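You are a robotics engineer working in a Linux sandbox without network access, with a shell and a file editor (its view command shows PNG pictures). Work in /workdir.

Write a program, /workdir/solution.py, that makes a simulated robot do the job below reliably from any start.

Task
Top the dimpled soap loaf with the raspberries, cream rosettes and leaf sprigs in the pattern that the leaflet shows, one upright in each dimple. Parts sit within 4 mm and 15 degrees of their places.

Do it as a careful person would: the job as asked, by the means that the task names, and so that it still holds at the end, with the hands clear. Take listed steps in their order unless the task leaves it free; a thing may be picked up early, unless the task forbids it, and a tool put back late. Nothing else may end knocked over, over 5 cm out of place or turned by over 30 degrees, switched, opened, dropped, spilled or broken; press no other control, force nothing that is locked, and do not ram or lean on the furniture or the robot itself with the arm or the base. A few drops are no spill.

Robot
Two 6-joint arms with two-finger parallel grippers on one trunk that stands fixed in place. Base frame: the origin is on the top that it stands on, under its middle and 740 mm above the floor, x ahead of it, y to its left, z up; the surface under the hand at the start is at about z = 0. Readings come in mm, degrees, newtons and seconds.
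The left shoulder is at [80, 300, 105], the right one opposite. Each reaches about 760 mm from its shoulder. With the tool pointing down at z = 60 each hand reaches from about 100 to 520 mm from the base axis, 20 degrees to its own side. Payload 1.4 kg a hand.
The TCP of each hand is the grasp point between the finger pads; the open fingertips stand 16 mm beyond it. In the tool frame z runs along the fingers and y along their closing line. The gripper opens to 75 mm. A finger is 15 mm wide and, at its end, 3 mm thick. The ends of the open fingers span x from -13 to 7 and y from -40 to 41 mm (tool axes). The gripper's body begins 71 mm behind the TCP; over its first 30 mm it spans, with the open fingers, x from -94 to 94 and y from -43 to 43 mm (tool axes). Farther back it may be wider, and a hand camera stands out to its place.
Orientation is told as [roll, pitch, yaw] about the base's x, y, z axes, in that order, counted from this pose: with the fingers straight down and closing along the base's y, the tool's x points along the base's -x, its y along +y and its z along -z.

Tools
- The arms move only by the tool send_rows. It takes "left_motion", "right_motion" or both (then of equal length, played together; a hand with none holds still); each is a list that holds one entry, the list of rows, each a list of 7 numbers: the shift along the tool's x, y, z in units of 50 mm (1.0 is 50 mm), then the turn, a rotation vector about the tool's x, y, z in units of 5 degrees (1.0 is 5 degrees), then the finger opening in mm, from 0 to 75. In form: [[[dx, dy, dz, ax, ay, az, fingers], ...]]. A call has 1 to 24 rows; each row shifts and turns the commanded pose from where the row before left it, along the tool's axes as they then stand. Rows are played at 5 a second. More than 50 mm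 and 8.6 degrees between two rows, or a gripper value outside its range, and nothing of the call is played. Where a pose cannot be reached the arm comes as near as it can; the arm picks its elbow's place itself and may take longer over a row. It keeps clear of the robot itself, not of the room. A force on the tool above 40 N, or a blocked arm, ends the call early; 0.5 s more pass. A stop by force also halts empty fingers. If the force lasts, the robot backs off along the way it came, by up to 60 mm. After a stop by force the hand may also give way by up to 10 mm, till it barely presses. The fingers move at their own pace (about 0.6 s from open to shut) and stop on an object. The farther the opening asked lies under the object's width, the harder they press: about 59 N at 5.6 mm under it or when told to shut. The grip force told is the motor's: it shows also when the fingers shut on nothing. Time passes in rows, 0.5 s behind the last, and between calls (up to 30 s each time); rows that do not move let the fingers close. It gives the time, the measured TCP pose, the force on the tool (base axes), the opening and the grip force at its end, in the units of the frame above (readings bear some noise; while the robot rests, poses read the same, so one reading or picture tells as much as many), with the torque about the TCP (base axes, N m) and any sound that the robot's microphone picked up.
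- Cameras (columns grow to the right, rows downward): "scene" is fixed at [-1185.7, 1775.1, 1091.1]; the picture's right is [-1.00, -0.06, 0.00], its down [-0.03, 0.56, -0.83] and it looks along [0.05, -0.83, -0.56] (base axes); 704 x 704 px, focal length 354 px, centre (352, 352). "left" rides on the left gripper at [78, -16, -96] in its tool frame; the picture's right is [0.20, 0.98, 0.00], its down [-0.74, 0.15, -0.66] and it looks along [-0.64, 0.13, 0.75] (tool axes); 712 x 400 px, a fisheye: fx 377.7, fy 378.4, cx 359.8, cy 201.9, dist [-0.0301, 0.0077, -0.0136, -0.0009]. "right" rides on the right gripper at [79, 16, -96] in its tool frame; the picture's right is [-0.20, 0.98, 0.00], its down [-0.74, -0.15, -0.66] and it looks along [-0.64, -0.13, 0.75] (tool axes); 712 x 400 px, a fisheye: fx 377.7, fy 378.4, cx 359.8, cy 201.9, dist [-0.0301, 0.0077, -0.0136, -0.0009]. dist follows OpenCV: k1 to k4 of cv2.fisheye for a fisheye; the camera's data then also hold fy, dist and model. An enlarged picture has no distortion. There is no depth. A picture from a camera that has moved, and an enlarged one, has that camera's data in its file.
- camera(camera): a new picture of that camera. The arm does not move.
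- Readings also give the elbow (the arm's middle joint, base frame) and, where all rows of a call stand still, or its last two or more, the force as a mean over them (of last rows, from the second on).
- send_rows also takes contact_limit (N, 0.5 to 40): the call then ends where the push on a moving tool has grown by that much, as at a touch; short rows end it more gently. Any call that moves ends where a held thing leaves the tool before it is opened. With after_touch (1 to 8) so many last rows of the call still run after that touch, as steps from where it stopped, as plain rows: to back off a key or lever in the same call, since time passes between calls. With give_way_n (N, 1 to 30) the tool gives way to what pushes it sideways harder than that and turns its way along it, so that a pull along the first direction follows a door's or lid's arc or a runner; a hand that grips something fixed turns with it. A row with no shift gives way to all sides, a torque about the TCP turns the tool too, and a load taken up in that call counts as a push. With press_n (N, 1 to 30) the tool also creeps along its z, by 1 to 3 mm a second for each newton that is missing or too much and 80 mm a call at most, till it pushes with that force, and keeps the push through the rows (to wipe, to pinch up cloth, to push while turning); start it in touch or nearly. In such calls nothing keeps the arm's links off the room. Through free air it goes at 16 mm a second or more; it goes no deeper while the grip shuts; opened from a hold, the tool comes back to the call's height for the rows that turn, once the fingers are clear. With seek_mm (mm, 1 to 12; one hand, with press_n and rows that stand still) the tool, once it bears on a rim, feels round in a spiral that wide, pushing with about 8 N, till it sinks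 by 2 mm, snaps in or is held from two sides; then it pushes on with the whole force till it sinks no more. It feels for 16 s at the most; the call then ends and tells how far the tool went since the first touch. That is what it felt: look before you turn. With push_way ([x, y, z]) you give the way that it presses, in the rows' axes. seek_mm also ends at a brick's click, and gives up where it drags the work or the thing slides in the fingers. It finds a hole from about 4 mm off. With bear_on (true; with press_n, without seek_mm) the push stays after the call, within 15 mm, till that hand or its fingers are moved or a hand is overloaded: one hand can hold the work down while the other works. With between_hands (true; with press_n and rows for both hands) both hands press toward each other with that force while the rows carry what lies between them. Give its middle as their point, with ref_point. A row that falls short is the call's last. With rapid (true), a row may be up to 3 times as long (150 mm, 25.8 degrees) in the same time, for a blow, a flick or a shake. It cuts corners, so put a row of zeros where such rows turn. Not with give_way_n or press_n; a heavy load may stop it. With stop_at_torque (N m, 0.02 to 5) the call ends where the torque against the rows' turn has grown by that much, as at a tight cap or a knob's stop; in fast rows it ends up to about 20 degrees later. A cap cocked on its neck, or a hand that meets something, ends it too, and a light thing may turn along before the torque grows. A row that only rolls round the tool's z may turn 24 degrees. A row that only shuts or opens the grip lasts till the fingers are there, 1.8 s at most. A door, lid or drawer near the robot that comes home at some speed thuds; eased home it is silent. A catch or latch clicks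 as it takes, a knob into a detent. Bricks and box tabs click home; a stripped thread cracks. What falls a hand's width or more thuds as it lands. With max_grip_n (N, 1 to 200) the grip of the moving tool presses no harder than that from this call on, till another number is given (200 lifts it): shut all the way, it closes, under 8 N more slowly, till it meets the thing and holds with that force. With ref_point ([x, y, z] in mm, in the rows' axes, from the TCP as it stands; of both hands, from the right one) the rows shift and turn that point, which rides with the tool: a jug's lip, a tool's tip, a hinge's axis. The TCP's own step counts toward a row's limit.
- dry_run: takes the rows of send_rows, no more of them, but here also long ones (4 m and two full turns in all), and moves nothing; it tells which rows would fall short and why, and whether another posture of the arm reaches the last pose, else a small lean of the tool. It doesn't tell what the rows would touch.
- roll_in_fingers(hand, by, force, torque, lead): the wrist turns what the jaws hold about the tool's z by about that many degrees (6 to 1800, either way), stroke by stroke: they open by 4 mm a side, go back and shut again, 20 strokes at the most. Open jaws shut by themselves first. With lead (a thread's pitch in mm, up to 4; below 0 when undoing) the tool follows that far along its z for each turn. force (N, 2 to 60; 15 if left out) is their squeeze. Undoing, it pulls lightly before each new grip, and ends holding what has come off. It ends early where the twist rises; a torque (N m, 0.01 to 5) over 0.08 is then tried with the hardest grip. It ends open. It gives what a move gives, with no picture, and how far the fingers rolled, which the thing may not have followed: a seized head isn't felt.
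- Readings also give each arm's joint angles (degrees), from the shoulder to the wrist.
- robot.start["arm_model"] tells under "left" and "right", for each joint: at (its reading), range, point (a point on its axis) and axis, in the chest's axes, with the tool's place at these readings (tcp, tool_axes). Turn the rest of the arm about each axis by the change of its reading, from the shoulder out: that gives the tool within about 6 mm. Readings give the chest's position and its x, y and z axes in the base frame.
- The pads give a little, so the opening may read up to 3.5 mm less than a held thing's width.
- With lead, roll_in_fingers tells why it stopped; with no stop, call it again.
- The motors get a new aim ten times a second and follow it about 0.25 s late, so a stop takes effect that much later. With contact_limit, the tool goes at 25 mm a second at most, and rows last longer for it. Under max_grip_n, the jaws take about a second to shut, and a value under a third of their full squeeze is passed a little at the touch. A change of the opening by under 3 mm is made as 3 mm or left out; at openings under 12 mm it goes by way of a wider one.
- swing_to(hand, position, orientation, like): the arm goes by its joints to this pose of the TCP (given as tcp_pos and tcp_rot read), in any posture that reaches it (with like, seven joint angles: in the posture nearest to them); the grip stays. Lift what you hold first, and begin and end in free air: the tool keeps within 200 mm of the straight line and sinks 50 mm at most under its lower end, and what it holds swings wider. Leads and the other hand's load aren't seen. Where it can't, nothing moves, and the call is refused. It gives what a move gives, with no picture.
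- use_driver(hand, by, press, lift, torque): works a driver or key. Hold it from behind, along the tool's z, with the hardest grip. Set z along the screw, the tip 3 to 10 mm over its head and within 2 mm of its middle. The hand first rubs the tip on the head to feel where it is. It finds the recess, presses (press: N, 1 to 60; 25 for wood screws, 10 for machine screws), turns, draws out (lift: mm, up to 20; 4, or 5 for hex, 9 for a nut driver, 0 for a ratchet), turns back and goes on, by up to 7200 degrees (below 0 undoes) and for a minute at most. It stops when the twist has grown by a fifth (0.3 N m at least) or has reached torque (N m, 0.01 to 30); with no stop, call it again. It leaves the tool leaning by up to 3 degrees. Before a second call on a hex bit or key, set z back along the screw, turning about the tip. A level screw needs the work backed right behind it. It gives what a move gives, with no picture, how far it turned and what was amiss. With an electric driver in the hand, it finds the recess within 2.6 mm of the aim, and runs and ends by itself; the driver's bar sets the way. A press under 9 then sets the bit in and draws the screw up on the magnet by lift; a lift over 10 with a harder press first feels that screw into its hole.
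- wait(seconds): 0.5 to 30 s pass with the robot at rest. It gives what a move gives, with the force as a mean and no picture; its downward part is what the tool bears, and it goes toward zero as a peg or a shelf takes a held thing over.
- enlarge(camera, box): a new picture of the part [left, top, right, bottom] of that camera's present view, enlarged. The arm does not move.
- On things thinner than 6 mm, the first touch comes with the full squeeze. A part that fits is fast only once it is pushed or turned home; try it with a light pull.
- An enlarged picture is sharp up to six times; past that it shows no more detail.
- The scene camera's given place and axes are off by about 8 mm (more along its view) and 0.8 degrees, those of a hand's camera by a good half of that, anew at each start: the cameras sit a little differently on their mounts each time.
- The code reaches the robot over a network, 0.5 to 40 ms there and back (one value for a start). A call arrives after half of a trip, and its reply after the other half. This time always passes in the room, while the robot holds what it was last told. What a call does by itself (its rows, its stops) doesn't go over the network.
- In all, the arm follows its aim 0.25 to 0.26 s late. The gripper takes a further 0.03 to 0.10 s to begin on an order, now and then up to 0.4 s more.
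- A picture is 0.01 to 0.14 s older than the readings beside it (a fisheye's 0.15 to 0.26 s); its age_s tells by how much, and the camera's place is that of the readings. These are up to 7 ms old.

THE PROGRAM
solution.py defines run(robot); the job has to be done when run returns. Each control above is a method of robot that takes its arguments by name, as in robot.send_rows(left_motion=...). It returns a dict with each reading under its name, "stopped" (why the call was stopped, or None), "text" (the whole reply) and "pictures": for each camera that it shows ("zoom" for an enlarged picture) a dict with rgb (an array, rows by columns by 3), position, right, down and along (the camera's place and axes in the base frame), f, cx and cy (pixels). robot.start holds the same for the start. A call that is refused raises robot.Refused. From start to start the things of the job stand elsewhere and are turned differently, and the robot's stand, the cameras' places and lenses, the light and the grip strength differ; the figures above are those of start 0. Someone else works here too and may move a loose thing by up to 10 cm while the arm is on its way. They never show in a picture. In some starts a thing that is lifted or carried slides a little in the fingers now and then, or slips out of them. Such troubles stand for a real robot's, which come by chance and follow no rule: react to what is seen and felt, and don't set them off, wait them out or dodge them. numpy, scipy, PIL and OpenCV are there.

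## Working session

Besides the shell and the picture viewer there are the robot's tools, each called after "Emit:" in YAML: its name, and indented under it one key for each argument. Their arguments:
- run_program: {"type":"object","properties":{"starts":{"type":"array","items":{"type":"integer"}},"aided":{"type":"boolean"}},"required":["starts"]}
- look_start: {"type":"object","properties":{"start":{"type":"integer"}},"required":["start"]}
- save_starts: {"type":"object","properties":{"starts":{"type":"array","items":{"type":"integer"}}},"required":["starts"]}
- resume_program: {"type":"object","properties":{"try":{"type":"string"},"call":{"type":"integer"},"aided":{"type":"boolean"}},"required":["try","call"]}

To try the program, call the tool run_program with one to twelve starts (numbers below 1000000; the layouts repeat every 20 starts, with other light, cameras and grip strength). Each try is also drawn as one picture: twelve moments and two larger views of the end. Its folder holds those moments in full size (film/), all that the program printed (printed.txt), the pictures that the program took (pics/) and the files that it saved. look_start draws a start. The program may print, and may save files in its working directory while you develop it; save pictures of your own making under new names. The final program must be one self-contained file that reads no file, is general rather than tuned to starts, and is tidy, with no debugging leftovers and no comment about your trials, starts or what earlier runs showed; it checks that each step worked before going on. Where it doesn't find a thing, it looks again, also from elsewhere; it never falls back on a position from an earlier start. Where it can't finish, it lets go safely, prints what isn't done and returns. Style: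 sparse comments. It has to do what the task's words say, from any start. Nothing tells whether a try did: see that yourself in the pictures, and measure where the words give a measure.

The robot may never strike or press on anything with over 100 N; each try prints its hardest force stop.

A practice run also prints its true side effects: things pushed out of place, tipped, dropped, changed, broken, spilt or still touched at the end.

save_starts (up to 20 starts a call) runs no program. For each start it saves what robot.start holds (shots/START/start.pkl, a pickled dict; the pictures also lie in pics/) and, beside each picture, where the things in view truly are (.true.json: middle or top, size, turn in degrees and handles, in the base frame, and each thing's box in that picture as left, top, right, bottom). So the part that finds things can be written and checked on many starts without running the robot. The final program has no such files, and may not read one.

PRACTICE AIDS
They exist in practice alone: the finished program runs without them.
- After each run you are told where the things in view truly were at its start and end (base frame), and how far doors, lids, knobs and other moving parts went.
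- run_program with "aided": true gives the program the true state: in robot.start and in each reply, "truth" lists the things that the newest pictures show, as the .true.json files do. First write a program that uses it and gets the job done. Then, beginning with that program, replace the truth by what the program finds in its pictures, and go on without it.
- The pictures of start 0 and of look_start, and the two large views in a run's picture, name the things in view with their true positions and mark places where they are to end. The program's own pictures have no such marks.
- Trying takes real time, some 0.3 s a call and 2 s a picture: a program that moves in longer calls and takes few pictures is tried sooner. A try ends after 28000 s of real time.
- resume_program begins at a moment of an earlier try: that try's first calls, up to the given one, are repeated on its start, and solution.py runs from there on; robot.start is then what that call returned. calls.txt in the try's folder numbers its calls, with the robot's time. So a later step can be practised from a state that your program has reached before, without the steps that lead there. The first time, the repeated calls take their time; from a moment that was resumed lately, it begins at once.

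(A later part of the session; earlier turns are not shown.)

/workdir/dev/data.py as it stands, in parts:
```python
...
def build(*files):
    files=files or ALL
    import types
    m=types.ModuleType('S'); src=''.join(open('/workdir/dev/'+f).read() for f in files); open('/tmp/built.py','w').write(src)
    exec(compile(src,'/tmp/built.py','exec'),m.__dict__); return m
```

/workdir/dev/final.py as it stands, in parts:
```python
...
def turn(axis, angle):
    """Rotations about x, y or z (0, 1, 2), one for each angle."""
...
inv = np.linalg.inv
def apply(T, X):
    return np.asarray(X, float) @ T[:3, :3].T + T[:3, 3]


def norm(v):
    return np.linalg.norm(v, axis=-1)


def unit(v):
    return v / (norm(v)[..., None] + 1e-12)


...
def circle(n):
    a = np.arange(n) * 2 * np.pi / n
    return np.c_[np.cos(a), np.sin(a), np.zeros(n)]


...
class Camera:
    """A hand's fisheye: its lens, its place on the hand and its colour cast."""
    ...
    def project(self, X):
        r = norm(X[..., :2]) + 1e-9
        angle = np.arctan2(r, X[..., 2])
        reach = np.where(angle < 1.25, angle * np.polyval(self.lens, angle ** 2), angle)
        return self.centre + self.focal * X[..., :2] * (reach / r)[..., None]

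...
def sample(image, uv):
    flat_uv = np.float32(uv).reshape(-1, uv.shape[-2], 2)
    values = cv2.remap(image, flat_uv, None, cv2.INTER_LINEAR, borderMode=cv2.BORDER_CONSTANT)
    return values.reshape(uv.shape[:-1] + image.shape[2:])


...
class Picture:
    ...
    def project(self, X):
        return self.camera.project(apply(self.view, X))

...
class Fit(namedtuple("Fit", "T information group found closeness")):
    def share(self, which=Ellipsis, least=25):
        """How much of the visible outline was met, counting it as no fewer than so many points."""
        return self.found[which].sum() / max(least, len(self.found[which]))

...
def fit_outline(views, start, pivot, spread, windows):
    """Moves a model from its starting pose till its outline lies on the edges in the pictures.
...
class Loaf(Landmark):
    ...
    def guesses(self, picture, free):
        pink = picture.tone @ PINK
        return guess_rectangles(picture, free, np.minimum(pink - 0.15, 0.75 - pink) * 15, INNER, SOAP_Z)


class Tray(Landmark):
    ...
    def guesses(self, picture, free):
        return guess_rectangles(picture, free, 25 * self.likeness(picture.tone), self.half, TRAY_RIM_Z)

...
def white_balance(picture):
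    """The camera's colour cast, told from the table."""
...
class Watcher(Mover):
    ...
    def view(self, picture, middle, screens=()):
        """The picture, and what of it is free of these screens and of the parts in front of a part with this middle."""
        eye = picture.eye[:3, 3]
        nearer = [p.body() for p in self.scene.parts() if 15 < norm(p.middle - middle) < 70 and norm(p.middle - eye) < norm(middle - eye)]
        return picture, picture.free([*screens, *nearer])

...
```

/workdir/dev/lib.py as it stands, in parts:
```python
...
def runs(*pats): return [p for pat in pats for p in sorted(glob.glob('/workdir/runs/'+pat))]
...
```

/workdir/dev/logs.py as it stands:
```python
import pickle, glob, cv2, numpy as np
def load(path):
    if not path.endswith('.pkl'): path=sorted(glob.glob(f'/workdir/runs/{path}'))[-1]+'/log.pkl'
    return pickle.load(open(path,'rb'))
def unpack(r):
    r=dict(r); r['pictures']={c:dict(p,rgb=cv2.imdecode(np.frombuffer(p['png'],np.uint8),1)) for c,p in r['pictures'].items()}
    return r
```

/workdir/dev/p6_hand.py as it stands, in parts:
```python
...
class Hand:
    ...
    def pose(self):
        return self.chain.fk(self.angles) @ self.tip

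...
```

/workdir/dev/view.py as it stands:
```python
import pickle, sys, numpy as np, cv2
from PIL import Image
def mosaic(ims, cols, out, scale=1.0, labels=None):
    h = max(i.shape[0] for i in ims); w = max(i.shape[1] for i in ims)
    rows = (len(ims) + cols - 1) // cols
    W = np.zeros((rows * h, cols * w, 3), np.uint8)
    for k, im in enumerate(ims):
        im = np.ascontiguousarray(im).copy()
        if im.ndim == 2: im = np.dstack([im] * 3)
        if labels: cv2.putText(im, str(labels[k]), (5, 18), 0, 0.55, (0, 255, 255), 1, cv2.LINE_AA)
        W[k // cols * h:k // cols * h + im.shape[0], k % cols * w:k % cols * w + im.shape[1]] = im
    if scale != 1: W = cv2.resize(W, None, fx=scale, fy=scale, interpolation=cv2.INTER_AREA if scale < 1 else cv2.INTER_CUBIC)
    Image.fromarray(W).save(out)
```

Emit:
run_program:
  starts: [100,101,102,103,104,105,106,107,108,109,110,111]
  aided: false

```text
start 100: the program ran to its end; ended at 1121 s after 642 calls; force stops 0; side effects: none; picture: runs/022_start100/film.png
truly, at the start (base frame, mm): dimpled soap loaf middle [247.0, -66.0, 44.0], turned 110.0 degrees; raspberry embed middle [322.0, 190.0, 14.0], turned -65.0 degrees; raspberry embed middle [226.0, 235.0, 14.0], turned -43.0 degrees; raspberry embed middle [272.0, 281.0, 14.0], turned 51.0 degrees; raspberry embed middle [272.0, 235.0, 14.0], turned 98.0 degrees; raspberry embed middle [272.0, 189.0, 14.0], turned 145.0 degrees; raspberry embed middle [318.0, 281.0, 14.0], turned -168.0 degrees; raspberry embed middle [318.0, 235.0, 14.0], turned -121.0 degrees; cream rosette middle [223.0, -299.0, 15.0], turned -90.0 degrees; cream rosette middle [223.0, -345.0, 15.0], turned -43.0 degrees; cream rosette middle [223.0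, -391.0, 15.0], turned 4.0 degrees; cream rosette middle [269.0, -299.0, 15.0], turned 51.0 degrees; cream rosette middle [269.0, -345.0, 15.0], turned 98.0 degrees; cream rosette middle [269.0, -391.0, 15.0], turned 145.0 degrees; leaf sprig middle [317.0, -336.0, 17.0], turned -143.0 degrees; leaf sprig middle [351.0, -400.0, 17.0], turned 8.0 degrees
truly, at the end (base frame, mm): dimpled soap loaf middle [186.0, -56.0, 44.0], turned 108.0 degrees; raspberry embed middle [147.0, 65.0, 83.0], turned -110.0 degrees; raspberry embed middle [225.0, -174.0, 83.0], turned -24.0 degrees; raspberry embed middle [198.0, -95.0, 83.0], turned -1.0 degrees; raspberry embed middle [231.0, -106.0, 83.0], turned 92.0 degrees; raspberry embed middle [142.0, -3.0, 83.0], turned 42.0 degrees; raspberry embed middle [173.0, -15.0, 83.0], turned 145.0 degrees; raspberry embed middle [192.0, 13.0, 83.0], turned -142.0 degrees; cream rosette middle [179.0, 51.0, 84.0], turned -11.0 degrees; cream rosette middle [159.0, 24.0, 84.0], turned 138.0 degrees; cream rosette middle [153.0, -44.0, 84.0], turned 71.0 degrees; cream rosette middle [219.0, -67.0, 84.0], turned 92.0 degrees; cream rosette middle [212.0, -135.0, 84.0], turned 178.0 degrees; cream rosette middle [193.0, -163.0, 84.0], turned -135.0 degrees; leaf sprig middle [129.0, 36.0, 86.0], turned -139.0 degrees; leaf sprig middle [243.0, -147.0, 86.0], turned 52.0 degrees
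[42] new stand loaf [197.9 -56.8   1.9]
[67] new stand card [ 460.2 -122.6   -1.5]
[70] new stand tray0 [280.6 233.8   1.5]
[74] new stand tray1 [ 288.7 -352.9    1.6]
[575] unseat 11 W suspect
[642] real 1951 s, cpu 113 s, 2733 entries

start 101: the program ran to its end; ended at 1072 s after 596 calls; force stops 0; side effects: none; picture: runs/022_start101/film.png
truly, at the start (base frame, mm): dimpled soap loaf middle [226.0, -19.0, 44.0], turned -139.0 degrees; raspberry embed middle [226.0, 331.0, 14.0], turned -90.0 degrees; raspberry embed middle [226.0, 285.0, 14.0], turned -43.0 degrees; raspberry embed middle [272.0, 331.0, 14.0], turned 51.0 degrees; raspberry embed middle [272.0, 285.0, 14.0], turned 98.0 degrees; raspberry embed middle [272.0, 239.0, 14.0], turned 145.0 degrees; raspberry embed middle [318.0, 331.0, 14.0], turned -168.0 degrees; raspberry embed middle [318.0, 285.0, 14.0], turned -121.0 degrees; cream rosette middle [223.0, -249.0, 15.0], turned -90.0 degrees; cream rosette middle [223.0, -295.0, 15.0], turned -43.0 degrees; cream rosette middle [223.0, -341.0, 15.0], turned 4.0 degrees; cream rosette middle [269.0, -249.0, 15.0], turned 51.0 degrees; cream rosette middle [269.0, -295.0, 15.0], turned 98.0 degrees; cream rosette middle [363.0, -356.0, 15.0], turned -58.0 degrees; leaf sprig middle [315.0, -249.0, 17.0], turned -90.0 degrees; leaf sprig middle [315.0, -295.0, 17.0], turned -43.0 degrees
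truly, at the end (base frame, mm): dimpled soap loaf middle [226.0, -19.0, 44.0], turned -139.0 degrees; raspberry embed middle [131.0, -100.0, 83.0], turned -128.0 degrees; raspberry embed middle [159.0, -39.0, 83.0], turned -44.0 degrees; raspberry embed middle [292.0, 2.0, 83.0], turned -10.0 degrees; raspberry embed middle [194.0, -46.0, 83.0], turned 43.0 degrees; raspberry embed middle [257.0, 9.0, 83.0], turned 102.0 degrees; raspberry embed middle [321.0, 64.0, 83.0], turned 144.0 degrees; raspberry embed middle [255.0, 44.0, 83.0], turned -162.0 degrees; cream rosette middle [323.0, 28.0, 84.0], turned -147.0 degrees; cream rosette middle [289.0, 35.0, 84.0], turned 37.0 degrees; cream rosette middle [225.0, 16.0, 84.0], turned 114.0 degrees; cream rosette middle [162.0, -74.0, 84.0], turned 66.0 degrees; cream rosette middle [128.0, -68.0, 84.0], turned -177.0 degrees; cream rosette middle [227.0, -53.0, 84.0], turned -36.0 degrees; leaf sprig middle [225.0, -20.0, 86.0], turned -29.0 degrees; leaf sprig middle [193.0, -13.0, 86.0], turned 35.0 degrees
[160] a raspberry doesn't look as expected
[596] real 1764 s, cpu 110 s, 2344 entries

start 102: the program ran to its end; ended at 928 s after 549 calls; force stops 0; side effects: none; picture: runs/022_start102/film.png
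truly, at the start (base frame, mm): dimpled soap loaf middle [199.0, 92.0, 44.0], turned 84.0 degrees; raspberry embed middle [176.0, 431.0, 14.0], turned -90.0 degrees; raspberry embed middle [176.0, 385.0, 14.0], turned -43.0 degrees; raspberry embed middle [176.0, 339.0, 14.0], turned 4.0 degrees; raspberry embed middle [222.0, 431.0, 14.0], turned 51.0 degrees; raspberry embed middle [222.0, 385.0, 14.0], turned 98.0 degrees; raspberry embed middle [222.0, 339.0, 14.0], turned 145.0 degrees; raspberry embed middle [268.0, 431.0, 14.0], turned -168.0 degrees; raspberry embed middle [276.0, 333.0, 14.0], turned -150.0 degrees; cream rosette middle [173.0, -149.0, 15.0], turned -90.0 degrees; cream rosette middle [302.0, -254.0, 15.0], turned -165.0 degrees; cream rosette middle [173.0, -241.0, 15.0], turned 4.0 degrees; cream rosette middle [219.0, -149.0, 15.0], turned 51.0 degrees; cream rosette middle [219.0, -195.0, 15.0], turned 98.0 degrees; cream rosette middle [219.0, -241.0, 15.0], turned 145.0 degrees; leaf sprig middle [265.0, -149.0, 17.0], turned -90.0 degrees
truly, at the end (base frame, mm): dimpled soap loaf middle [199.0, 92.0, 44.0], turned 84.0 degrees; raspberry embed middle [219.0, 27.0, 83.0], turned 177.0 degrees; raspberry embed middle [187.0, -33.0, 83.0], turned 175.0 degrees; raspberry embed middle [211.0, 219.0, 83.0], turned -76.0 degrees; raspberry embed middle [204.0, 133.0, 83.0], turned -38.0 degrees; raspberry embed middle [195.0, 51.0, 83.0], turned 0.0 degrees; raspberry embed middle [167.0, 32.0, 83.0], turned 123.0 degrees; raspberry embed middle [234.0, 151.0, 83.0], turned 131.0 degrees; raspberry embed middle [180.0, 157.0, 83.0], turned 175.0 degrees; cream rosette middle [238.0, 193.0, 84.0], turned -60.0 degrees; cream rosette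 middle [162.0, -10.0, 84.0], turned 179.0 degrees; cream rosette middle [190.0, 7.0, 84.0], turned 74.0 degrees; cream rosette middle [208.0, 175.0, 84.0], turned 26.0 degrees; cream rosette middle [173.0, 115.0, 84.0], turned -152.0 degrees; cream rosette middle [222.0, 68.0, 84.0], turned 157.0 degrees; leaf sprig middle [199.0, 91.0, 86.0], turned -34.0 degrees
[549] real 1579 s, cpu 92 s, 1943 entries

start 103: the program ran to its end; ended at 884 s after 549 calls; force stops 0; side effects: none; picture: runs/022_start103/film.png
truly, at the start (base frame, mm): dimpled soap loaf middle [312.0, 91.0, 44.0], turned -79.0 degrees; raspberry embed middle [271.0, 428.0, 14.0], turned -90.0 degrees; raspberry embed middle [271.0, 382.0, 14.0], turned -43.0 degrees; raspberry embed middle [272.0, 336.0, 14.0], turned 4.0 degrees; raspberry embed middle [317.0, 428.0, 14.0], turned 51.0 degrees; raspberry embed middle [360.0, 372.0, 14.0], turned -37.0 degrees; raspberry embed middle [318.0, 336.0, 14.0], turned 145.0 degrees; raspberry embed middle [363.0, 428.0, 14.0], turned -168.0 degrees; raspberry embed middle [357.0, 330.0, 14.0], turned 5.0 degrees; cream rosette middle [273.0, -149.0, 15.0], turned -90.0 degrees; cream rosette middle [273.0, -195.0, 15.0], turned -43.0 degrees; cream rosette middle [273.0, -241.0, 15.0], turned 4.0 degrees; cream rosette middle [319.0, -149.0, 15.0], turned 51.0 degrees; cream rosette middle [319.0, -195.0, 15.0], turned 98.0 degrees; cream rosette middle [319.0, -241.0, 15.0], turned 145.0 degrees; leaf sprig middle [365.0, -149.0, 17.0], turned -90.0 degrees
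truly, at the end (base frame, mm): dimpled soap loaf middle [312.0, 91.0, 44.0], turned -79.0 degrees; raspberry embed middle [350.0, 35.0, 83.0], turned -136.0 degrees; raspberry embed middle [297.0, 24.0, 83.0], turned -73.0 degrees; raspberry embed middle [337.0, -32.0, 83.0], turned -55.0 degrees; raspberry embed middle [303.0, 134.0, 83.0], turned -11.0 degrees; raspberry embed middle [326.0, 158.0, 83.0], turned -43.0 degrees; raspberry embed middle [321.0, 51.0, 83.0], turned 88.0 degrees; raspberry embed middle [289.0, 214.0, 83.0], turned 148.0 degrees; raspberry embed middle [275.0, 147.0, 83.0], turned -11.0 degrees; cream rosette middle [319.0, 199.0, 84.0], turned -57.0 degrees; cream rosette middle [296.0, 174.0, 84.0], turned 45.0 degrees; cream rosette middle [281.0, 106.0, 84.0], turned 11.0 degrees; cream rosette middle [306.0, -18.0, 84.0], turned 55.0 degrees; cream rosette middle [328.0, 7.0, 84.0], turned 127.0 degrees; cream rosette middle [342.0, 76.0, 84.0], turned 161.0 degrees; leaf sprig middle [312.0, 91.0, 86.0], turned -52.0 degrees
[549] real 1524 s, cpu 84 s, 1943 entries

start 104: the program ran to its end; ended at 949 s after 563 calls; force stops 0; side effects: none; picture: runs/022_start104/film.png
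truly, at the start (base frame, mm): dimpled soap loaf middle [269.0, 40.0, 44.0], turned -110.0 degrees; raspberry embed middle [222.0, 379.0, 14.0], turned -88.0 degrees; raspberry embed middle [320.0, 285.0, 14.0], turned -170.0 degrees; raspberry embed middle [225.0, 287.0, 14.0], turned 6.0 degrees; raspberry embed middle [268.0, 380.0, 14.0], turned 53.0 degrees; raspberry embed middle [269.0, 334.0, 14.0], turned 100.0 degrees; raspberry embed middle [271.0, 288.0, 14.0], turned 147.0 degrees; raspberry embed middle [314.0, 382.0, 14.0], turned -166.0 degrees; raspberry embed middle [315.0, 336.0, 14.0], turned -119.0 degrees; cream rosette middle [223.0, -199.0, 15.0], turned -90.0 degrees; cream rosette middle [223.0, -245.0, 15.0], turned -43.0 degrees; cream rosette middle [223.0, -291.0, 15.0], turned 4.0 degrees; cream rosette middle [269.0, -199.0, 15.0], turned 51.0 degrees; cream rosette middle [269.0, -245.0, 15.0], turned 98.0 degrees; cream rosette middle [269.0, -291.0, 15.0], turned 145.0 degrees; leaf sprig middle [355.0, -283.0, 17.0], turned 10.0 degrees
truly, at the end (base frame, mm): dimpled soap loaf middle [269.0, 40.0, 44.0], turned -110.0 degrees; raspberry embed middle [273.0, -27.0, 83.0], turned -154.0 degrees; raspberry embed middle [265.0, 109.0, 83.0], turned 159.0 degrees; raspberry embed middle [226.0, -77.0, 83.0], turned -75.0 degrees; raspberry embed middle [284.0, 80.0, 83.0], turned -8.0 degrees; raspberry embed middle [255.0, 2.0, 83.0], turned 32.0 degrees; raspberry embed middle [222.0, -9.0, 83.0], turned 121.0 degrees; raspberry embed middle [312.0, 158.0, 83.0], turned 150.0 degrees; raspberry embed middle [316.0, 89.0, 83.0], turned -148.0 degrees; cream rosette middle [251.0, 68.0, 84.0], turned 65.0 degrees; cream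 rosette middle [299.0, 119.0, 84.0], turned 63.0 degrees; cream rosette middle [330.0, 130.0, 84.0], turned -73.0 degrees; cream rosette middle [208.0, -49.0, 84.0], turned 166.0 degrees; cream rosette middle [241.0, -40.0, 84.0], turned 138.0 degrees; cream rosette middle [286.0, 11.0, 84.0], turned 147.0 degrees; leaf sprig middle [270.0, 40.0, 86.0], turned 105.0 degrees
[106] a raspberry doesn't look as expected
[563] real 1645 s, cpu 94 s, 1983 entries

start 105: the program ran to its end; ended at 1361 s after 792 calls; force stops 0; side effects: none; picture: runs/022_start105/film.png
truly, at the start (base frame, mm): dimpled soap loaf middle [312.0, -119.0, 44.0], turned 154.0 degrees; raspberry embed middle [132.0, 111.0, 14.0], turned 143.0 degrees; raspberry embed middle [165.0, 78.0, 14.0], turned -170.0 degrees; raspberry embed middle [207.0, 118.0, 14.0], turned -159.0 degrees; raspberry embed middle [166.0, 162.0, 14.0], turned -67.0 degrees; cream rosette middle [472.0, -294.0, 15.0], turned -47.0 degrees; cream rosette middle [504.0, -328.0, 15.0], turned 0.0 degrees; cream rosette middle [535.0, -361.0, 15.0], turned 47.0 degrees; cream rosette middle [506.0, -263.0, 15.0], turned 94.0 degrees; cream rosette middle [537.0, -296.0, 15.0], turned 141.0 degrees; cream rosette middle [569.0, -330.0, 15.0], turned -172.0 degrees; leaf sprig middle [540.0, -231.0, 17.0], turned -47.0 degrees; leaf sprig middle [571.0, -265.0, 17.0], turned 0.0 degrees; leaf sprig middle [619.0, -283.0, 17.0], turned -43.0 degrees; leaf sprig middle [574.0, -200.0, 17.0], turned 94.0 degrees; leaf sprig middle [605.0, -234.0, 17.0], turned 141.0 degrees
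truly, at the end (base frame, mm): dimpled soap loaf middle [312.0, -119.0, 44.0], turned 154.0 degrees; raspberry embed middle [268.0, -66.0, 83.0], turned -60.0 degrees; raspberry embed middle [379.0, -121.0, 83.0], turned -42.0 degrees; raspberry embed middle [274.0, -99.0, 83.0], turned 20.0 degrees; raspberry embed middle [426.0, -173.0, 83.0], turned -3.0 degrees; raspberry embed middle [348.0, -138.0, 83.0], turned 86.0 degrees; raspberry embed middle [244.0, -115.0, 83.0], turned 153.0 degrees; raspberry embed middle [358.0, -170.0, 83.0], turned -104.0 degrees; cream rosette middle [236.0, -83.0, 84.0], turned 56.0 degrees; cream rosette middle [343.0, -104.0, 84.0], turned 105.0 degrees; cream rosette middle [281.0, -134.0, 84.0], turned 124.0 degrees; cream rosette middle [388.0, -155.0, 84.0], turned 148.0 degrees; cream rosette middle [395.0, -188.0, 84.0], turned -133.0 degrees; leaf sprig middle [206.0, -98.0, 86.0], turned -31.0 degrees; leaf sprig middle [418.0, -141.0, 86.0], turned 46.0 degrees; leaf sprig middle [311.0, -119.0, 86.0], turned 19.0 degrees
[194] a raspberry doesn't look as expected
[551] unseat 16 L suspect
[626] there is no room round a leaf sprig
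[628] a leaf sprig doesn't look as expected
[792] real 2313 s, cpu 121 s, 2826 entries

start 106: the program ran to its end; ended at 958 s after 559 calls; force stops 0; side effects: none; picture: runs/022_start106/film.png
truly, at the start (base frame, mm): dimpled soap loaf middle [198.0, -15.0, 44.0], turned -103.0 degrees; raspberry embed middle [222.0, 331.0, 14.0], turned 51.0 degrees; raspberry embed middle [279.0, 238.0, 14.0], turned 80.0 degrees; raspberry embed middle [222.0, 239.0, 14.0], turned 145.0 degrees; raspberry embed middle [268.0, 331.0, 14.0], turned -168.0 degrees; raspberry embed middle [268.0, 285.0, 14.0], turned -121.0 degrees; cream rosette middle [173.0, -249.0, 15.0], turned -90.0 degrees; cream rosette middle [173.0, -295.0, 15.0], turned -43.0 degrees; cream rosette middle [304.0, -346.0, 15.0], turned -43.0 degrees; cream rosette middle [219.0, -249.0, 15.0], turned 51.0 degrees; cream rosette middle [219.0, -295.0, 15.0], turned 98.0 degrees; cream rosette middle [219.0, -341.0, 15.0], turned 145.0 degrees; leaf sprig middle [265.0, -249.0, 17.0], turned -90.0 degrees; leaf sprig middle [265.0, -295.0, 17.0], turned -43.0 degrees; leaf sprig middle [174.0, -341.0, 17.0], turned -129.0 degrees; leaf sprig middle [311.0, -249.0, 17.0], turned 51.0 degrees
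truly, at the end (base frame, mm): dimpled soap loaf middle [198.0, -15.0, 44.0], turned -103.0 degrees; raspberry embed middle [171.0, -138.0, 83.0], turned -125.0 degrees; raspberry embed middle [190.0, -55.0, 83.0], turned -150.0 degrees; raspberry embed middle [210.0, -82.0, 83.0], turned -44.0 degrees; raspberry embed middle [156.0, -70.0, 83.0], turned 7.0 degrees; raspberry embed middle [227.0, 107.0, 83.0], turned 45.0 degrees; raspberry embed middle [208.0, 27.0, 83.0], turned 85.0 degrees; raspberry embed middle [241.0, 39.0, 83.0], turned 144.0 degrees; raspberry embed middle [187.0, 52.0, 83.0], turned -146.0 degrees; cream rosette middle [180.0, -98.0, 84.0], turned -51.0 degrees; cream rosette middle [248.0, 81.0, 84.0], turned 19.0 degrees; cream rosette middle [148.0, -111.0, 84.0], turned 97.0 degrees; cream rosette middle [219.0, -41.0, 84.0], turned 56.0 degrees; cream rosette middle [217.0, 66.0, 84.0], turned 157.0 degrees; cream rosette middle [177.0, 12.0, 84.0], turned -57.0 degrees; leaf sprig middle [168.0, -29.0, 86.0], turned 19.0 degrees
[87] a raspberry doesn't look as expected
[559] real 1635 s, cpu 93 s, 2232 entries

start 107: the program ran to its end; ended at 980 s after 580 calls; force stops 0; side effects: none; picture: runs/022_start107/film.png
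truly, at the start (base frame, mm): dimpled soap loaf middle [184.0, 39.0, 44.0], turned -71.0 degrees; raspberry embed middle [225.0, 375.0, 14.0], turned 55.0 degrees; raspberry embed middle [228.0, 329.0, 14.0], turned 102.0 degrees; raspberry embed middle [231.0, 284.0, 14.0], turned 149.0 degrees; raspberry embed middle [271.0, 378.0, 14.0], turned -164.0 degrees; raspberry embed middle [279.0, 299.0, 14.0], turned -145.0 degrees; cream rosette middle [173.0, -199.0, 15.0], turned -90.0 degrees; cream rosette middle [173.0, -245.0, 15.0], turned -43.0 degrees; cream rosette middle [173.0, -291.0, 15.0], turned 4.0 degrees; cream rosette middle [219.0, -199.0, 15.0], turned 51.0 degrees; cream rosette middle [219.0, -245.0, 15.0], turned 98.0 degrees; cream rosette middle [219.0, -291.0, 15.0], turned 145.0 degrees; leaf sprig middle [265.0, -199.0, 17.0], turned -90.0 degrees; leaf sprig middle [265.0, -245.0, 17.0], turned -43.0 degrees; leaf sprig middle [265.0, -291.0, 17.0], turned 4.0 degrees; leaf sprig middle [304.0, -192.0, 17.0], turned 3.0 degrees
truly, at the end (base frame, mm): dimpled soap loaf middle [184.0, 39.0, 44.0], turned -71.0 degrees; raspberry embed middle [142.0, 160.0, 83.0], turned -139.0 degrees; raspberry embed middle [225.0, -80.0, 83.0], turned -154.0 degrees; raspberry embed middle [179.0, -29.0, 83.0], turned 14.0 degrees; raspberry embed middle [138.0, 90.0, 83.0], turned 33.0 degrees; raspberry embed middle [229.0, -11.0, 83.0], turned 69.0 degrees; raspberry embed middle [198.0, 0.0, 83.0], turned 78.0 degrees; raspberry embed middle [190.0, 107.0, 83.0], turned 180.0 degrees; raspberry embed middle [171.0, 78.0, 83.0], turned 151.0 degrees; cream rosette middle [175.0, 147.0, 84.0], turned -37.0 degrees; cream rosette middle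 [152.0, 50.0, 84.0], turned 120.0 degrees; cream rosette middle [157.0, 117.0, 84.0], turned 94.0 degrees; cream rosette middle [193.0, -69.0, 84.0], turned 57.0 degrees; cream rosette middle [212.0, -42.0, 84.0], turned 157.0 degrees; cream rosette middle [216.0, 27.0, 84.0], turned -139.0 degrees; leaf sprig middle [184.0, 39.0, 86.0], turned -42.0 degrees
[580] real 1648 s, cpu 91 s, 2008 entries

start 108: the program ran to its end; ended at 1000 s after 606 calls; force stops 0; side effects: none; picture: runs/022_start108/film.png
truly, at the start (base frame, mm): dimpled soap loaf middle [225.0, -100.0, 44.0], turned -103.0 degrees; raspberry embed middle [261.0, 230.0, 14.0], turned 54.0 degrees; raspberry embed middle [263.0, 184.0, 14.0], turned 101.0 degrees; raspberry embed middle [266.0, 138.0, 14.0], turned 148.0 degrees; raspberry embed middle [307.0, 233.0, 14.0], turned -165.0 degrees; raspberry embed middle [309.0, 187.0, 14.0], turned -118.0 degrees; cream rosette middle [226.0, -337.0, 15.0], turned -90.0 degrees; cream rosette middle [226.0, -383.0, 15.0], turned -43.0 degrees; cream rosette middle [226.0, -429.0, 15.0], turned 4.0 degrees; cream rosette middle [272.0, -338.0, 15.0], turned 51.0 degrees; cream rosette middle [272.0, -384.0, 15.0], turned 98.0 degrees; cream rosette middle [272.0, -430.0, 15.0], turned 145.0 degrees; leaf sprig middle [318.0, -338.0, 17.0], turned -90.0 degrees; leaf sprig middle [318.0, -384.0, 17.0], turned -43.0 degrees; leaf sprig middle [318.0, -430.0, 17.0], turned 4.0 degrees; leaf sprig middle [361.0, -433.0, 17.0], turned 67.0 degrees
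truly, at the end (base frame, mm): dimpled soap loaf middle [225.0, -100.0, 44.0], turned -103.0 degrees; raspberry embed middle [238.0, -167.0, 83.0], turned -134.0 degrees; raspberry embed middle [197.0, -224.0, 83.0], turned -90.0 degrees; raspberry embed middle [186.0, -156.0, 83.0], turned -45.0 degrees; raspberry embed middle [215.0, -140.0, 83.0], turned -3.0 degrees; raspberry embed middle [235.0, -59.0, 83.0], turned 66.0 degrees; raspberry embed middle [267.0, -46.0, 83.0], turned 133.0 degrees; raspberry embed middle [214.0, -32.0, 83.0], turned 173.0 degrees; raspberry embed middle [255.0, 23.0, 83.0], turned -149.0 degrees; cream rosette middle [276.0, -5.0, 84.0], turned -24.0 degrees; cream rosette middle [244.0, -19.0, 84.0], turned 7.0 degrees; cream rosette middle [247.0, -128.0, 84.0], turned 43.0 degrees; cream rosette middle [205.0, -73.0, 84.0], turned 84.0 degrees; cream rosette middle [207.0, -181.0, 84.0], turned 158.0 degrees; cream rosette middle [174.0, -196.0, 84.0], turned -174.0 degrees; leaf sprig middle [222.0, 8.0, 86.0], turned -72.0 degrees
[178] a raspberry doesn't look as expected
[352] the right hand was stopped: stopped in row 6 (right hand): the held thing left the tool; the commanded pose is now the measured one
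[606] real 1683 s, cpu 86 s, 2107 entries

start 109: the program ran to its end; ended at 912 s after 560 calls; force stops 0; side effects: none; picture: runs/022_start109/film.png
truly, at the start (base frame, mm): dimpled soap loaf middle [331.0, 53.0, 44.0], turned -88.0 degrees; raspberry embed middle [270.0, 352.0, 14.0], turned 139.0 degrees; raspberry embed middle [371.0, 286.0, 14.0], turned 70.0 degrees; raspberry embed middle [271.0, 290.0, 14.0], turned 5.0 degrees; raspberry embed middle [315.0, 383.0, 14.0], turned 52.0 degrees; raspberry embed middle [316.0, 337.0, 14.0], turned 99.0 degrees; raspberry embed middle [317.0, 291.0, 14.0], turned 146.0 degrees; raspberry embed middle [361.0, 384.0, 14.0], turned -167.0 degrees; raspberry embed middle [362.0, 338.0, 14.0], turned -120.0 degrees; cream rosette middle [273.0, -199.0, 15.0], turned -90.0 degrees; cream rosette middle [273.0, -245.0, 15.0], turned -43.0 degrees; cream rosette middle [273.0, -291.0, 15.0], turned 4.0 degrees; cream rosette middle [319.0, -199.0, 15.0], turned 51.0 degrees; cream rosette middle [319.0, -245.0, 15.0], turned 98.0 degrees; cream rosette middle [319.0, -291.0, 15.0], turned 145.0 degrees; leaf sprig middle [365.0, -199.0, 17.0], turned -90.0 degrees
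truly, at the end (base frame, mm): dimpled soap loaf middle [331.0, 53.0, 44.0], turned -88.0 degrees; raspberry embed middle [304.0, -11.0, 83.0], turned 114.0 degrees; raspberry embed middle [354.0, 117.0, 83.0], turned 60.0 degrees; raspberry embed middle [335.0, -73.0, 83.0], turned -45.0 degrees; raspberry embed middle [329.0, 96.0, 83.0], turned -2.0 degrees; raspberry embed middle [332.0, 13.0, 83.0], turned 25.0 degrees; raspberry embed middle [360.0, -9.0, 83.0], turned 129.0 degrees; raspberry embed middle [325.0, 179.0, 83.0], turned 155.0 degrees; raspberry embed middle [301.0, 115.0, 83.0], turned -138.0 degrees; cream rosette middle [354.0, 158.0, 84.0], turned -33.0 degrees; cream rosette middle [303.0, 73.0, 84.0], turned -37.0 degrees; cream rosette middle [327.0, 137.0, 84.0], turned 19.0 degrees; cream rosette middle [307.0, -52.0, 84.0], turned 51.0 degrees; cream rosette middle [334.0, -32.0, 84.0], turned 135.0 degrees; cream rosette middle [358.0, 33.0, 84.0], turned 161.0 degrees; leaf sprig middle [331.0, 52.0, 86.0], turned -65.0 degrees
[560] real 1552 s, cpu 85 s, 1977 entries

start 110: the program ran to its end; ended at 1117 s after 636 calls; force stops 0; side effects: none; picture: runs/022_start110/film.png
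truly, at the start (base frame, mm): dimpled soap loaf middle [237.0, -13.0, 44.0], turned -101.0 degrees; raspberry embed middle [236.0, 329.0, 14.0], turned -94.0 degrees; raspberry embed middle [233.0, 283.0, 14.0], turned -47.0 degrees; raspberry embed middle [230.0, 237.0, 14.0], turned 0.0 degrees; raspberry embed middle [282.0, 326.0, 14.0], turned 47.0 degrees; raspberry embed middle [279.0, 280.0, 14.0], turned 94.0 degrees; raspberry embed middle [276.0, 234.0, 14.0], turned 141.0 degrees; raspberry embed middle [328.0, 322.0, 14.0], turned -172.0 degrees; raspberry embed middle [332.0, 256.0, 14.0], turned 172.0 degrees; cream rosette middle [223.0, -249.0, 15.0], turned -90.0 degrees; cream rosette middle [223.0, -295.0, 15.0], turned -43.0 degrees; cream rosette middle [223.0, -341.0, 15.0], turned 4.0 degrees; cream rosette middle [269.0, -249.0, 15.0], turned 51.0 degrees; cream rosette middle [269.0, -295.0, 15.0], turned 98.0 degrees; cream rosette middle [269.0, -341.0, 15.0], turned 145.0 degrees; leaf sprig middle [315.0, -249.0, 17.0], turned -90.0 degrees
truly, at the end (base frame, mm): dimpled soap loaf middle [237.0, -13.0, 44.0], turned -101.0 degrees; raspberry embed middle [214.0, -135.0, 83.0], turned -139.0 degrees; cream rosette middle [192.0, -111.0, 84.0], turned 62.0 degrees; leaf sprig middle [267.0, 2.0, 86.0], turned -76.0 degrees; leaf sprig middle [231.0, 95.0, 86.0], turned -37.0 degrees; leaf sprig middle [207.0, -29.0, 86.0], turned 179.0 degrees; leaf sprig middle [245.0, -121.0, 86.0], turned 47.0 degrees; leaf sprig middle [238.0, -12.0, 86.0], turned -108.0 degrees; rosette tray middle [292.0, -295.0, 6.0], turned -90.0 degrees; raspberry tray middle [279.0, 280.0, 6.0], turned -94.0 degrees
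[636] real 1909 s, cpu 114 s, 2433 entries

start 111: the program ran to its end; ended at 920 s after 546 calls; force stops 0; side effects: none; picture: runs/022_start111/film.png
truly, at the start (base frame, mm): dimpled soap loaf middle [230.0, -17.0, 44.0], turned -49.0 degrees; raspberry embed middle [219.0, 323.0, 14.0], turned -89.0 degrees; raspberry embed middle [220.0, 277.0, 14.0], turned -42.0 degrees; raspberry embed middle [265.0, 324.0, 14.0], turned 52.0 degrees; raspberry embed middle [323.0, 228.0, 14.0], turned -132.0 degrees; raspberry embed middle [267.0, 232.0, 14.0], turned 146.0 degrees; raspberry embed middle [311.0, 325.0, 14.0], turned -167.0 degrees; raspberry embed middle [312.0, 279.0, 14.0], turned -120.0 degrees; cream rosette middle [223.0, -249.0, 15.0], turned -90.0 degrees; cream rosette middle [223.0, -295.0, 15.0], turned -43.0 degrees; cream rosette middle [223.0, -341.0, 15.0], turned 4.0 degrees; cream rosette middle [269.0, -249.0, 15.0], turned 51.0 degrees; cream rosette middle [311.0, -254.0, 15.0], turned -24.0 degrees; cream rosette middle [269.0, -341.0, 15.0], turned 145.0 degrees; leaf sprig middle [355.0, -355.0, 17.0], turned -119.0 degrees; leaf sprig middle [315.0, -295.0, 17.0], turned -43.0 degrees
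truly, at the end (base frame, mm): dimpled soap loaf middle [230.0, -17.0, 44.0], turned -49.0 degrees; raspberry embed middle [314.0, -111.0, 83.0], turned -170.0 degrees; raspberry embed middle [252.0, -82.0, 83.0], turned -158.0 degrees; raspberry embed middle [257.0, -47.0, 83.0], turned -35.0 degrees; raspberry embed middle [293.0, -45.0, 83.0], turned -73.0 degrees; raspberry embed middle [208.0, 47.0, 83.0], turned 141.0 degrees; raspberry embed middle [169.0, 14.0, 83.0], turned 56.0 degrees; raspberry embed middle [203.0, 16.0, 83.0], turned 110.0 degrees; raspberry embed middle [148.0, 77.0, 83.0], turned 179.0 degrees; cream rosette middle [196.0, -20.0, 84.0], turned -35.0 degrees; cream rosette middle [181.0, 80.0, 84.0], turned 14.0 degrees; cream rosette middle [175.0, 46.0, 84.0], turned 108.0 degrees; cream rosette middle [285.0, -81.0, 84.0], turned 81.0 degrees; cream rosette middle [264.0, -16.0, 84.0], turned -150.0 degrees; leaf sprig middle [230.0, -16.0, 86.0], turned -18.0 degrees; leaf sprig middle [140.0, 44.0, 86.0], turned 15.0 degrees
[546] real 1535 s, cpu 94 s, 1941 entries
```

View /workdir/runs/022_start110/film.png

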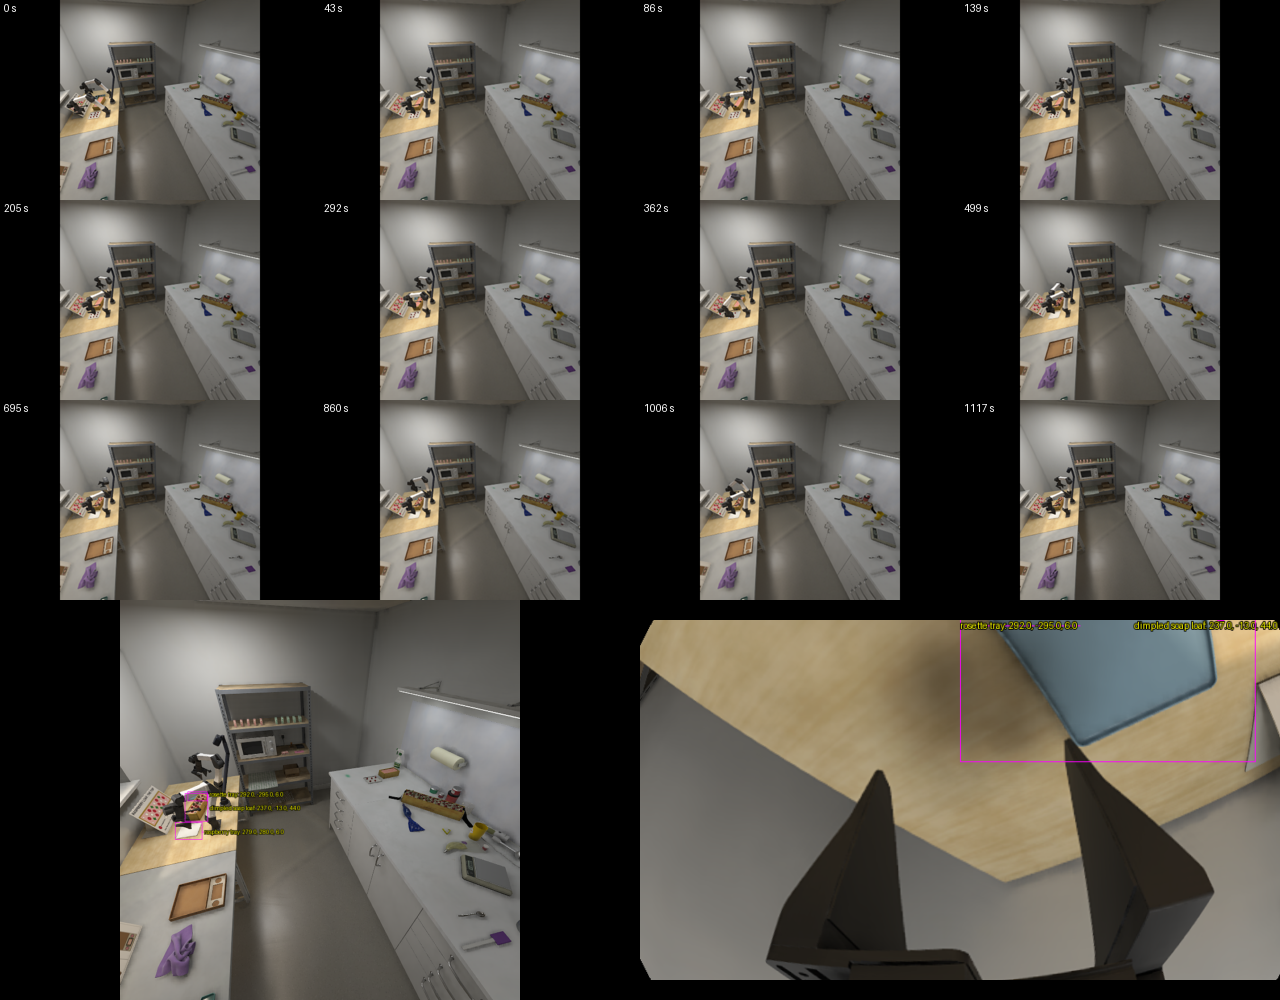

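```bash
cd /workdir/dev; ls ../runs/022_start110 ../runs/022_start110/film; cat i1.py; cat k2.py
```

```text
../runs/022_start110:
calls.txt
film
film.png
log.pkl
pics
printed.txt
solution.py

../runs/022_start110/film:
00_0s.png
01_43s.png
02_86s.png
03_139s.png
04_205s.png
05_292s.png
06_362s.png
07_499s.png
08_695s.png
09_860s.png
10_1006s.png
11_1117s.png
"""inspection verdicts against the truth"""
from lib import *
import sys,pickle
S=build(); KIND={'rasp':0,'crea':1,'leaf':2}
def cases(path):
    L=load(path+'/log.pkl'); n=0; out=[]; asked=[]; seen=[]; k=0
    for i,(t,kw,r) in enumerate(L):
        if t not in('note','start'): n+=1
        if t=='camera': seen.append((n,r.get('truth') or []))
        if t!='note': continue
        if kw=='inspect': asked=r['dimples']; k+=1
        if kw=='misfit' and r['dimple'] in asked: out.append(dict(r,n=n,k=k,single=len(asked)==1,run=path[-11:],i=i))
    acts=[]; n=0
    for t,kw,r in L:
        if t not in('note','start'): n+=1
        if t=='note' and kw in('pick','lowered','perched'): acts.append((n,(r['T'] if kw=='pick' else r['G'])[:3,3] if kw!='perched' else r['at']))
    for c in out:
        p=S.apply(c['loaf'],S.DIMPLES[c['dimple']]+6*S.UP)
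        near=[n for n,X in acts if S.norm((X-p)[:2])<20]
        lo=max([0]+[n+3 for n in near if n<c['n']]); hi=min([1e9]+[n for n in near if n>=c['n']])
        P=[(abs(n-c['n']),y) for n,tr in seen if lo<=n<=hi for y in tr if y['size'][0]<40 and KIND.get(y['name'][:4])==c['kind'] and S.norm((np.array(y['centre'])-p)[:2])<16 and y['centre'][2]<96]
        y=min(P,key=lambda a:a[0])[1] if P else None
        c['tilt']=y['tilt'] if y else -1; c['z']=y['centre'][2] if y else -1
    return out
if __name__=='__main__':
    A=[c for path in runs(*sys.argv[1:]) for c in cases(path)]
    pickle.dump(A,open('/tmp/insp.pkl','wb'))
    for run in sorted({c['run'] for c in A}):
        print(run)
        for k in sorted({c['k'] for c in A if c['run']==run}):
            B=[c for c in A if c['run']==run and c['k']==k]
            print('  ',B[0]['n'],len(B[0]['pics']),' '.join('%s%d:%.1f%s'%('RWL'[c['kind']],c['dimple'],c['value'],'' if 0<=c['tilt']<3 else '[%d]'%c['tilt']) for c in B if c['single'] or c['value']>1 or c['tilt']>=3))
"""crops round a point with the outline of a given pose: k2.py RUN n:x,y,z ..."""
from lib import *
from view import mosaic
import sys
S=build(); Ls=looks(S,runs(sys.argv[1])[0]); ims=[]; labs=[]
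for a in sys.argv[3:]:
    ns,c=a.split(':'); c=np.array(eval(c),float); lo,hi=map(int,(ns+'-'+ns).split('-')[:2])
    for d in Ls:
        if lo<=d['n']<=hi:
            r=[r for k,r in d['after'] if k=='looked'][0]; p=d['pic'](); p.put(r['hand']); rgb=d['rgb'].copy()
            draw(rgb,p,c+14*S.circle(8)); u=p.project(c); w=int(sys.argv[2])
            ims.append(cv2.getRectSubPix(rgb,(w,w),tuple(map(float,u)))); labs.append('%d %s'%(d['n'],''.join(s[0]+s[-1] for s in r['shows'])))
mosaic(ims,6,'../pics/v.png',200/w,labs)
```

```bash
cd /workdir/dev; ls ../runs/022_start110/pics | tail -8; ls ../runs/022_start110/pics | wc -l; cat ../runs/022_start110/pics/$(ls ../runs/022_start110/pics | grep json | tail -1) | head -c 900; echo; tail -12 ../runs/022_start110/calls.txt | cut -c1-150; cat lib.py view.py; df -h /workdir | tail -1
```

```text
683_right.json
683_right.png
685_right.json
685_right.png
687_right.json
687_right.png
689_right.json
689_right.png
390
{"position": [150.5, 53.0, 227.9], "right": [-0.4416, 0.8938, 0.0776], "down": [0.5671, 0.2111, 0.7961], "along": [0.6952, 0.3956, -0.6001], "f": 377.7, "cx": 359.8, "cy": 201.9, "fy": 378.4, "dist": [-0.0301, 0.0077, -0.0136, -0.0009], "model": "fisheye", "age_s": 0.241}
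625 1081.1 s camera
626 1085.6 s send_rows
627 1085.6 s camera
628 1088.3 s send_rows
629 1088.3 s camera
630 1092.5 s send_rows
631 1092.6 s camera
632 1097.0 s send_rows
633 1097.0 s camera
634 1102.2 s send_rows
635 1102.2 s camera
636 1117.0 s send_rows
from logs import *
from data import build, start_pose
import copy, os
np.set_printoptions(precision=1,suppress=True,linewidth=190,floatmode='fixed',sign=' ')
def looks(S, path):
    """every picture of a run as a dict with a lazily built Picture"""
    L=load(path+'/log.pkl'); start=unpack(L[0][2]); n=0; out=[]; known={}
    cams={s:S.Camera(start['pictures'][s],start_pose(S,start,s)) for s in('left','right')}
    for i,(t,kw,r) in enumerate(L):
        if t not in('note','start'): n+=1
        if t in('camera','start'):
            for x in r.get('truth') or []:
                if x['size'][0]>60: known[x['name']]=x
        if t=='note' and kw=='look':
            d=dict(r,n=n,i=i,reply=L[i-1][2],truth=L[i-1][2].get('truth'),known=dict(known),run=os.path.basename(path),start=start,after=[])
            def pic(d=d):
                c=copy.copy(cams[d['side']]); c.mount=d['mount']; c.cast=d['cast']
                d['rgb']=unpack(d['reply'])['pictures'][d['side']]['rgb']
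                return S.Picture(c,d['rgb'],d['w'],d['pose'])
            d['pic']=pic; out.append(d)
        elif t=='note' and out: out[-1]['after'].append((kw,r))
    for d in out:
        for k,v in known.items(): d['known'].setdefault(k,v)
    return out
def runs(*pats): return [p for pat in pats for p in sorted(glob.glob('/workdir/runs/'+pat))]
def draw(rgb,pic,X,col=(0,255,255)):
    for u in pic.project(X): cv2.circle(rgb,tuple(np.round(u*16).astype(int)),8,col,-1,cv2.LINE_AA,4)
import pickle, sys, numpy as np, cv2
from PIL import Image
def mosaic(ims, cols, out, scale=1.0, labels=None):
    h = max(i.shape[0] for i in ims); w = max(i.shape[1] for i in ims)
    rows = (len(ims) + cols - 1) // cols
    W = np.zeros((rows * h, cols * w, 3), np.uint8)
    for k, im in enumerate(ims):
        im = np.ascontiguousarray(im).copy()
        if im.ndim == 2: im = np.dstack([im] * 3)
        if labels: cv2.putText(im, str(labels[k]), (5, 18), 0, 0.55, (0, 255, 255), 1, cv2.LINE_AA)
        W[k // cols * h:k // cols * h + im.shape[0], k % cols * w:k % cols * w + im.shape[1]] = im
    if scale != 1: W = cv2.resize(W, None, fx=scale, fy=scale, interpolation=cv2.INTER_AREA if scale < 1 else cv2.INTER_CUBIC)
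    Image.fromarray(W).save(out)
/dev/vda        252G   27G   55G  34% /
```

```bash
cd /workdir/dev; cat > v1.py <<'EOF'
"""end state from a try's own last pictures: a row of 19 crops a view. v1.py OUT RUN..."""
from lib import *
from view import mosaic
import sys,json
from PIL import Image
S=build(); N=64
def tail(path):
    calls=[l.split()[-1] for l in open(path+'/calls.txt') if l[0].isdigit()]
    files=sorted(glob.glob(path+'/pics/*.png'),key=lambda f:int(os.path.basename(f).split('_')[0]))
    return [f for f in files if 'scene' not in f][-14:]
def fitted(f):
    d=json.load(open(f[:-3]+'json')); d['rgb']=np.array(Image.open(f).convert('RGB'))
    eye=S.pose(S.Rotation.from_matrix(np.c_[d['right'],d['down'],d['along']]).as_matrix(),d['position'])
    s=1 if 'left' in f else -1
    R=np.array([[0.2*s,0.98,0],[-0.74,0.15*s,-0.66],[-0.64,0.13*s,0.75]]).T
    hand=eye@S.inv(S.pose(S.Rotation.from_matrix(R).as_matrix(),(78,-16*s,-112)))
    cam=S.Camera(d,hand); p=S.Picture(cam,d['rgb'],75,hand); cam.cast+=S.white_balance(p); p=S.Picture(cam,d['rgb'],75,hand)
    loaf=S.Loaf(); free=p.free()
    for g in loaf.guesses(p,free):
        fit=S.fit_outline([(p,free,S.partial(loaf.outline,p))],g,p.hand,np.repeat((20,0.06),3),(14,10,8,6,4,3,2.5,2))
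        if fit.share(fit.group==0,12)>0.45 and fit.share(fit.group==1)>0.55:
            T=fit.T if fit.T[1,0]>-0.05 else fit.T@S.turn(2,np.pi)
            return p,d['rgb'],T,free
def crop(p,rgb,X):
    e=p.eye[:3,3]; a=S.unit(X-e); r=S.unit(np.cross(a,S.UP)); u=np.cross(r,a)
    g=np.linspace(-19,19,N); P=X+g[None,:,None]*r-g[:,None,None]*u
    return S.sample(rgb,p.project(P))
rows=[]
for path in runs(*sys.argv[2:]):
    V=[]
    for f in tail(path)[::-1]:
        v=fitted(f)
        if v: V.append(v)
    A,B=[],[]
    for D in S.DIMPLES:
        c=[]
        for k,(p,rgb,T,free) in enumerate(V):
            X=S.apply(T,D+7*S.UP); w=p.eye[:3,3]-X
            if S.sample(free,p.project(X+12*S.circle(8))).min()>1: c.append((S.norm(w)*(1+1.5*max(S.unit(w)[2]-0.75,0))+12*max(k-6,0),k,X,S.unit(w[:2])))
        c.sort(key=lambda a:a[0])
        if c:
            b=min(c[1:] or c,key=lambda a:a[0]*(1+0.8*abs(a[3]@c[0][3])))
        for out,v in (A,c and c[0]),(B,c and b):
            out.append(crop(V[v[1]][0],V[v[1]][1],v[2]) if c else np.zeros((N,N,3),np.uint8))
    im=np.ascontiguousarray(np.vstack([np.hstack(A),np.hstack(B),np.zeros((4,19*N,3),np.uint8)]))
    cv2.putText(im,path.split('start')[-1],(2,12),0,0.45,(0,255,255),1,cv2.LINE_AA); rows.append(im)
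Image.fromarray(np.vstack(rows)).save('../pics/'+sys.argv[1]+'.png')
EOF
(time python v1.py va '022_start10[0-5]') 2>&1 | tail -5 & python v1.py vb '022_start10[6-9]' '022_start11*' 2>&1 | tail -3; wait
```

```text
real	0m38.523s
user	0m36.037s
sys	0m0.216s
```

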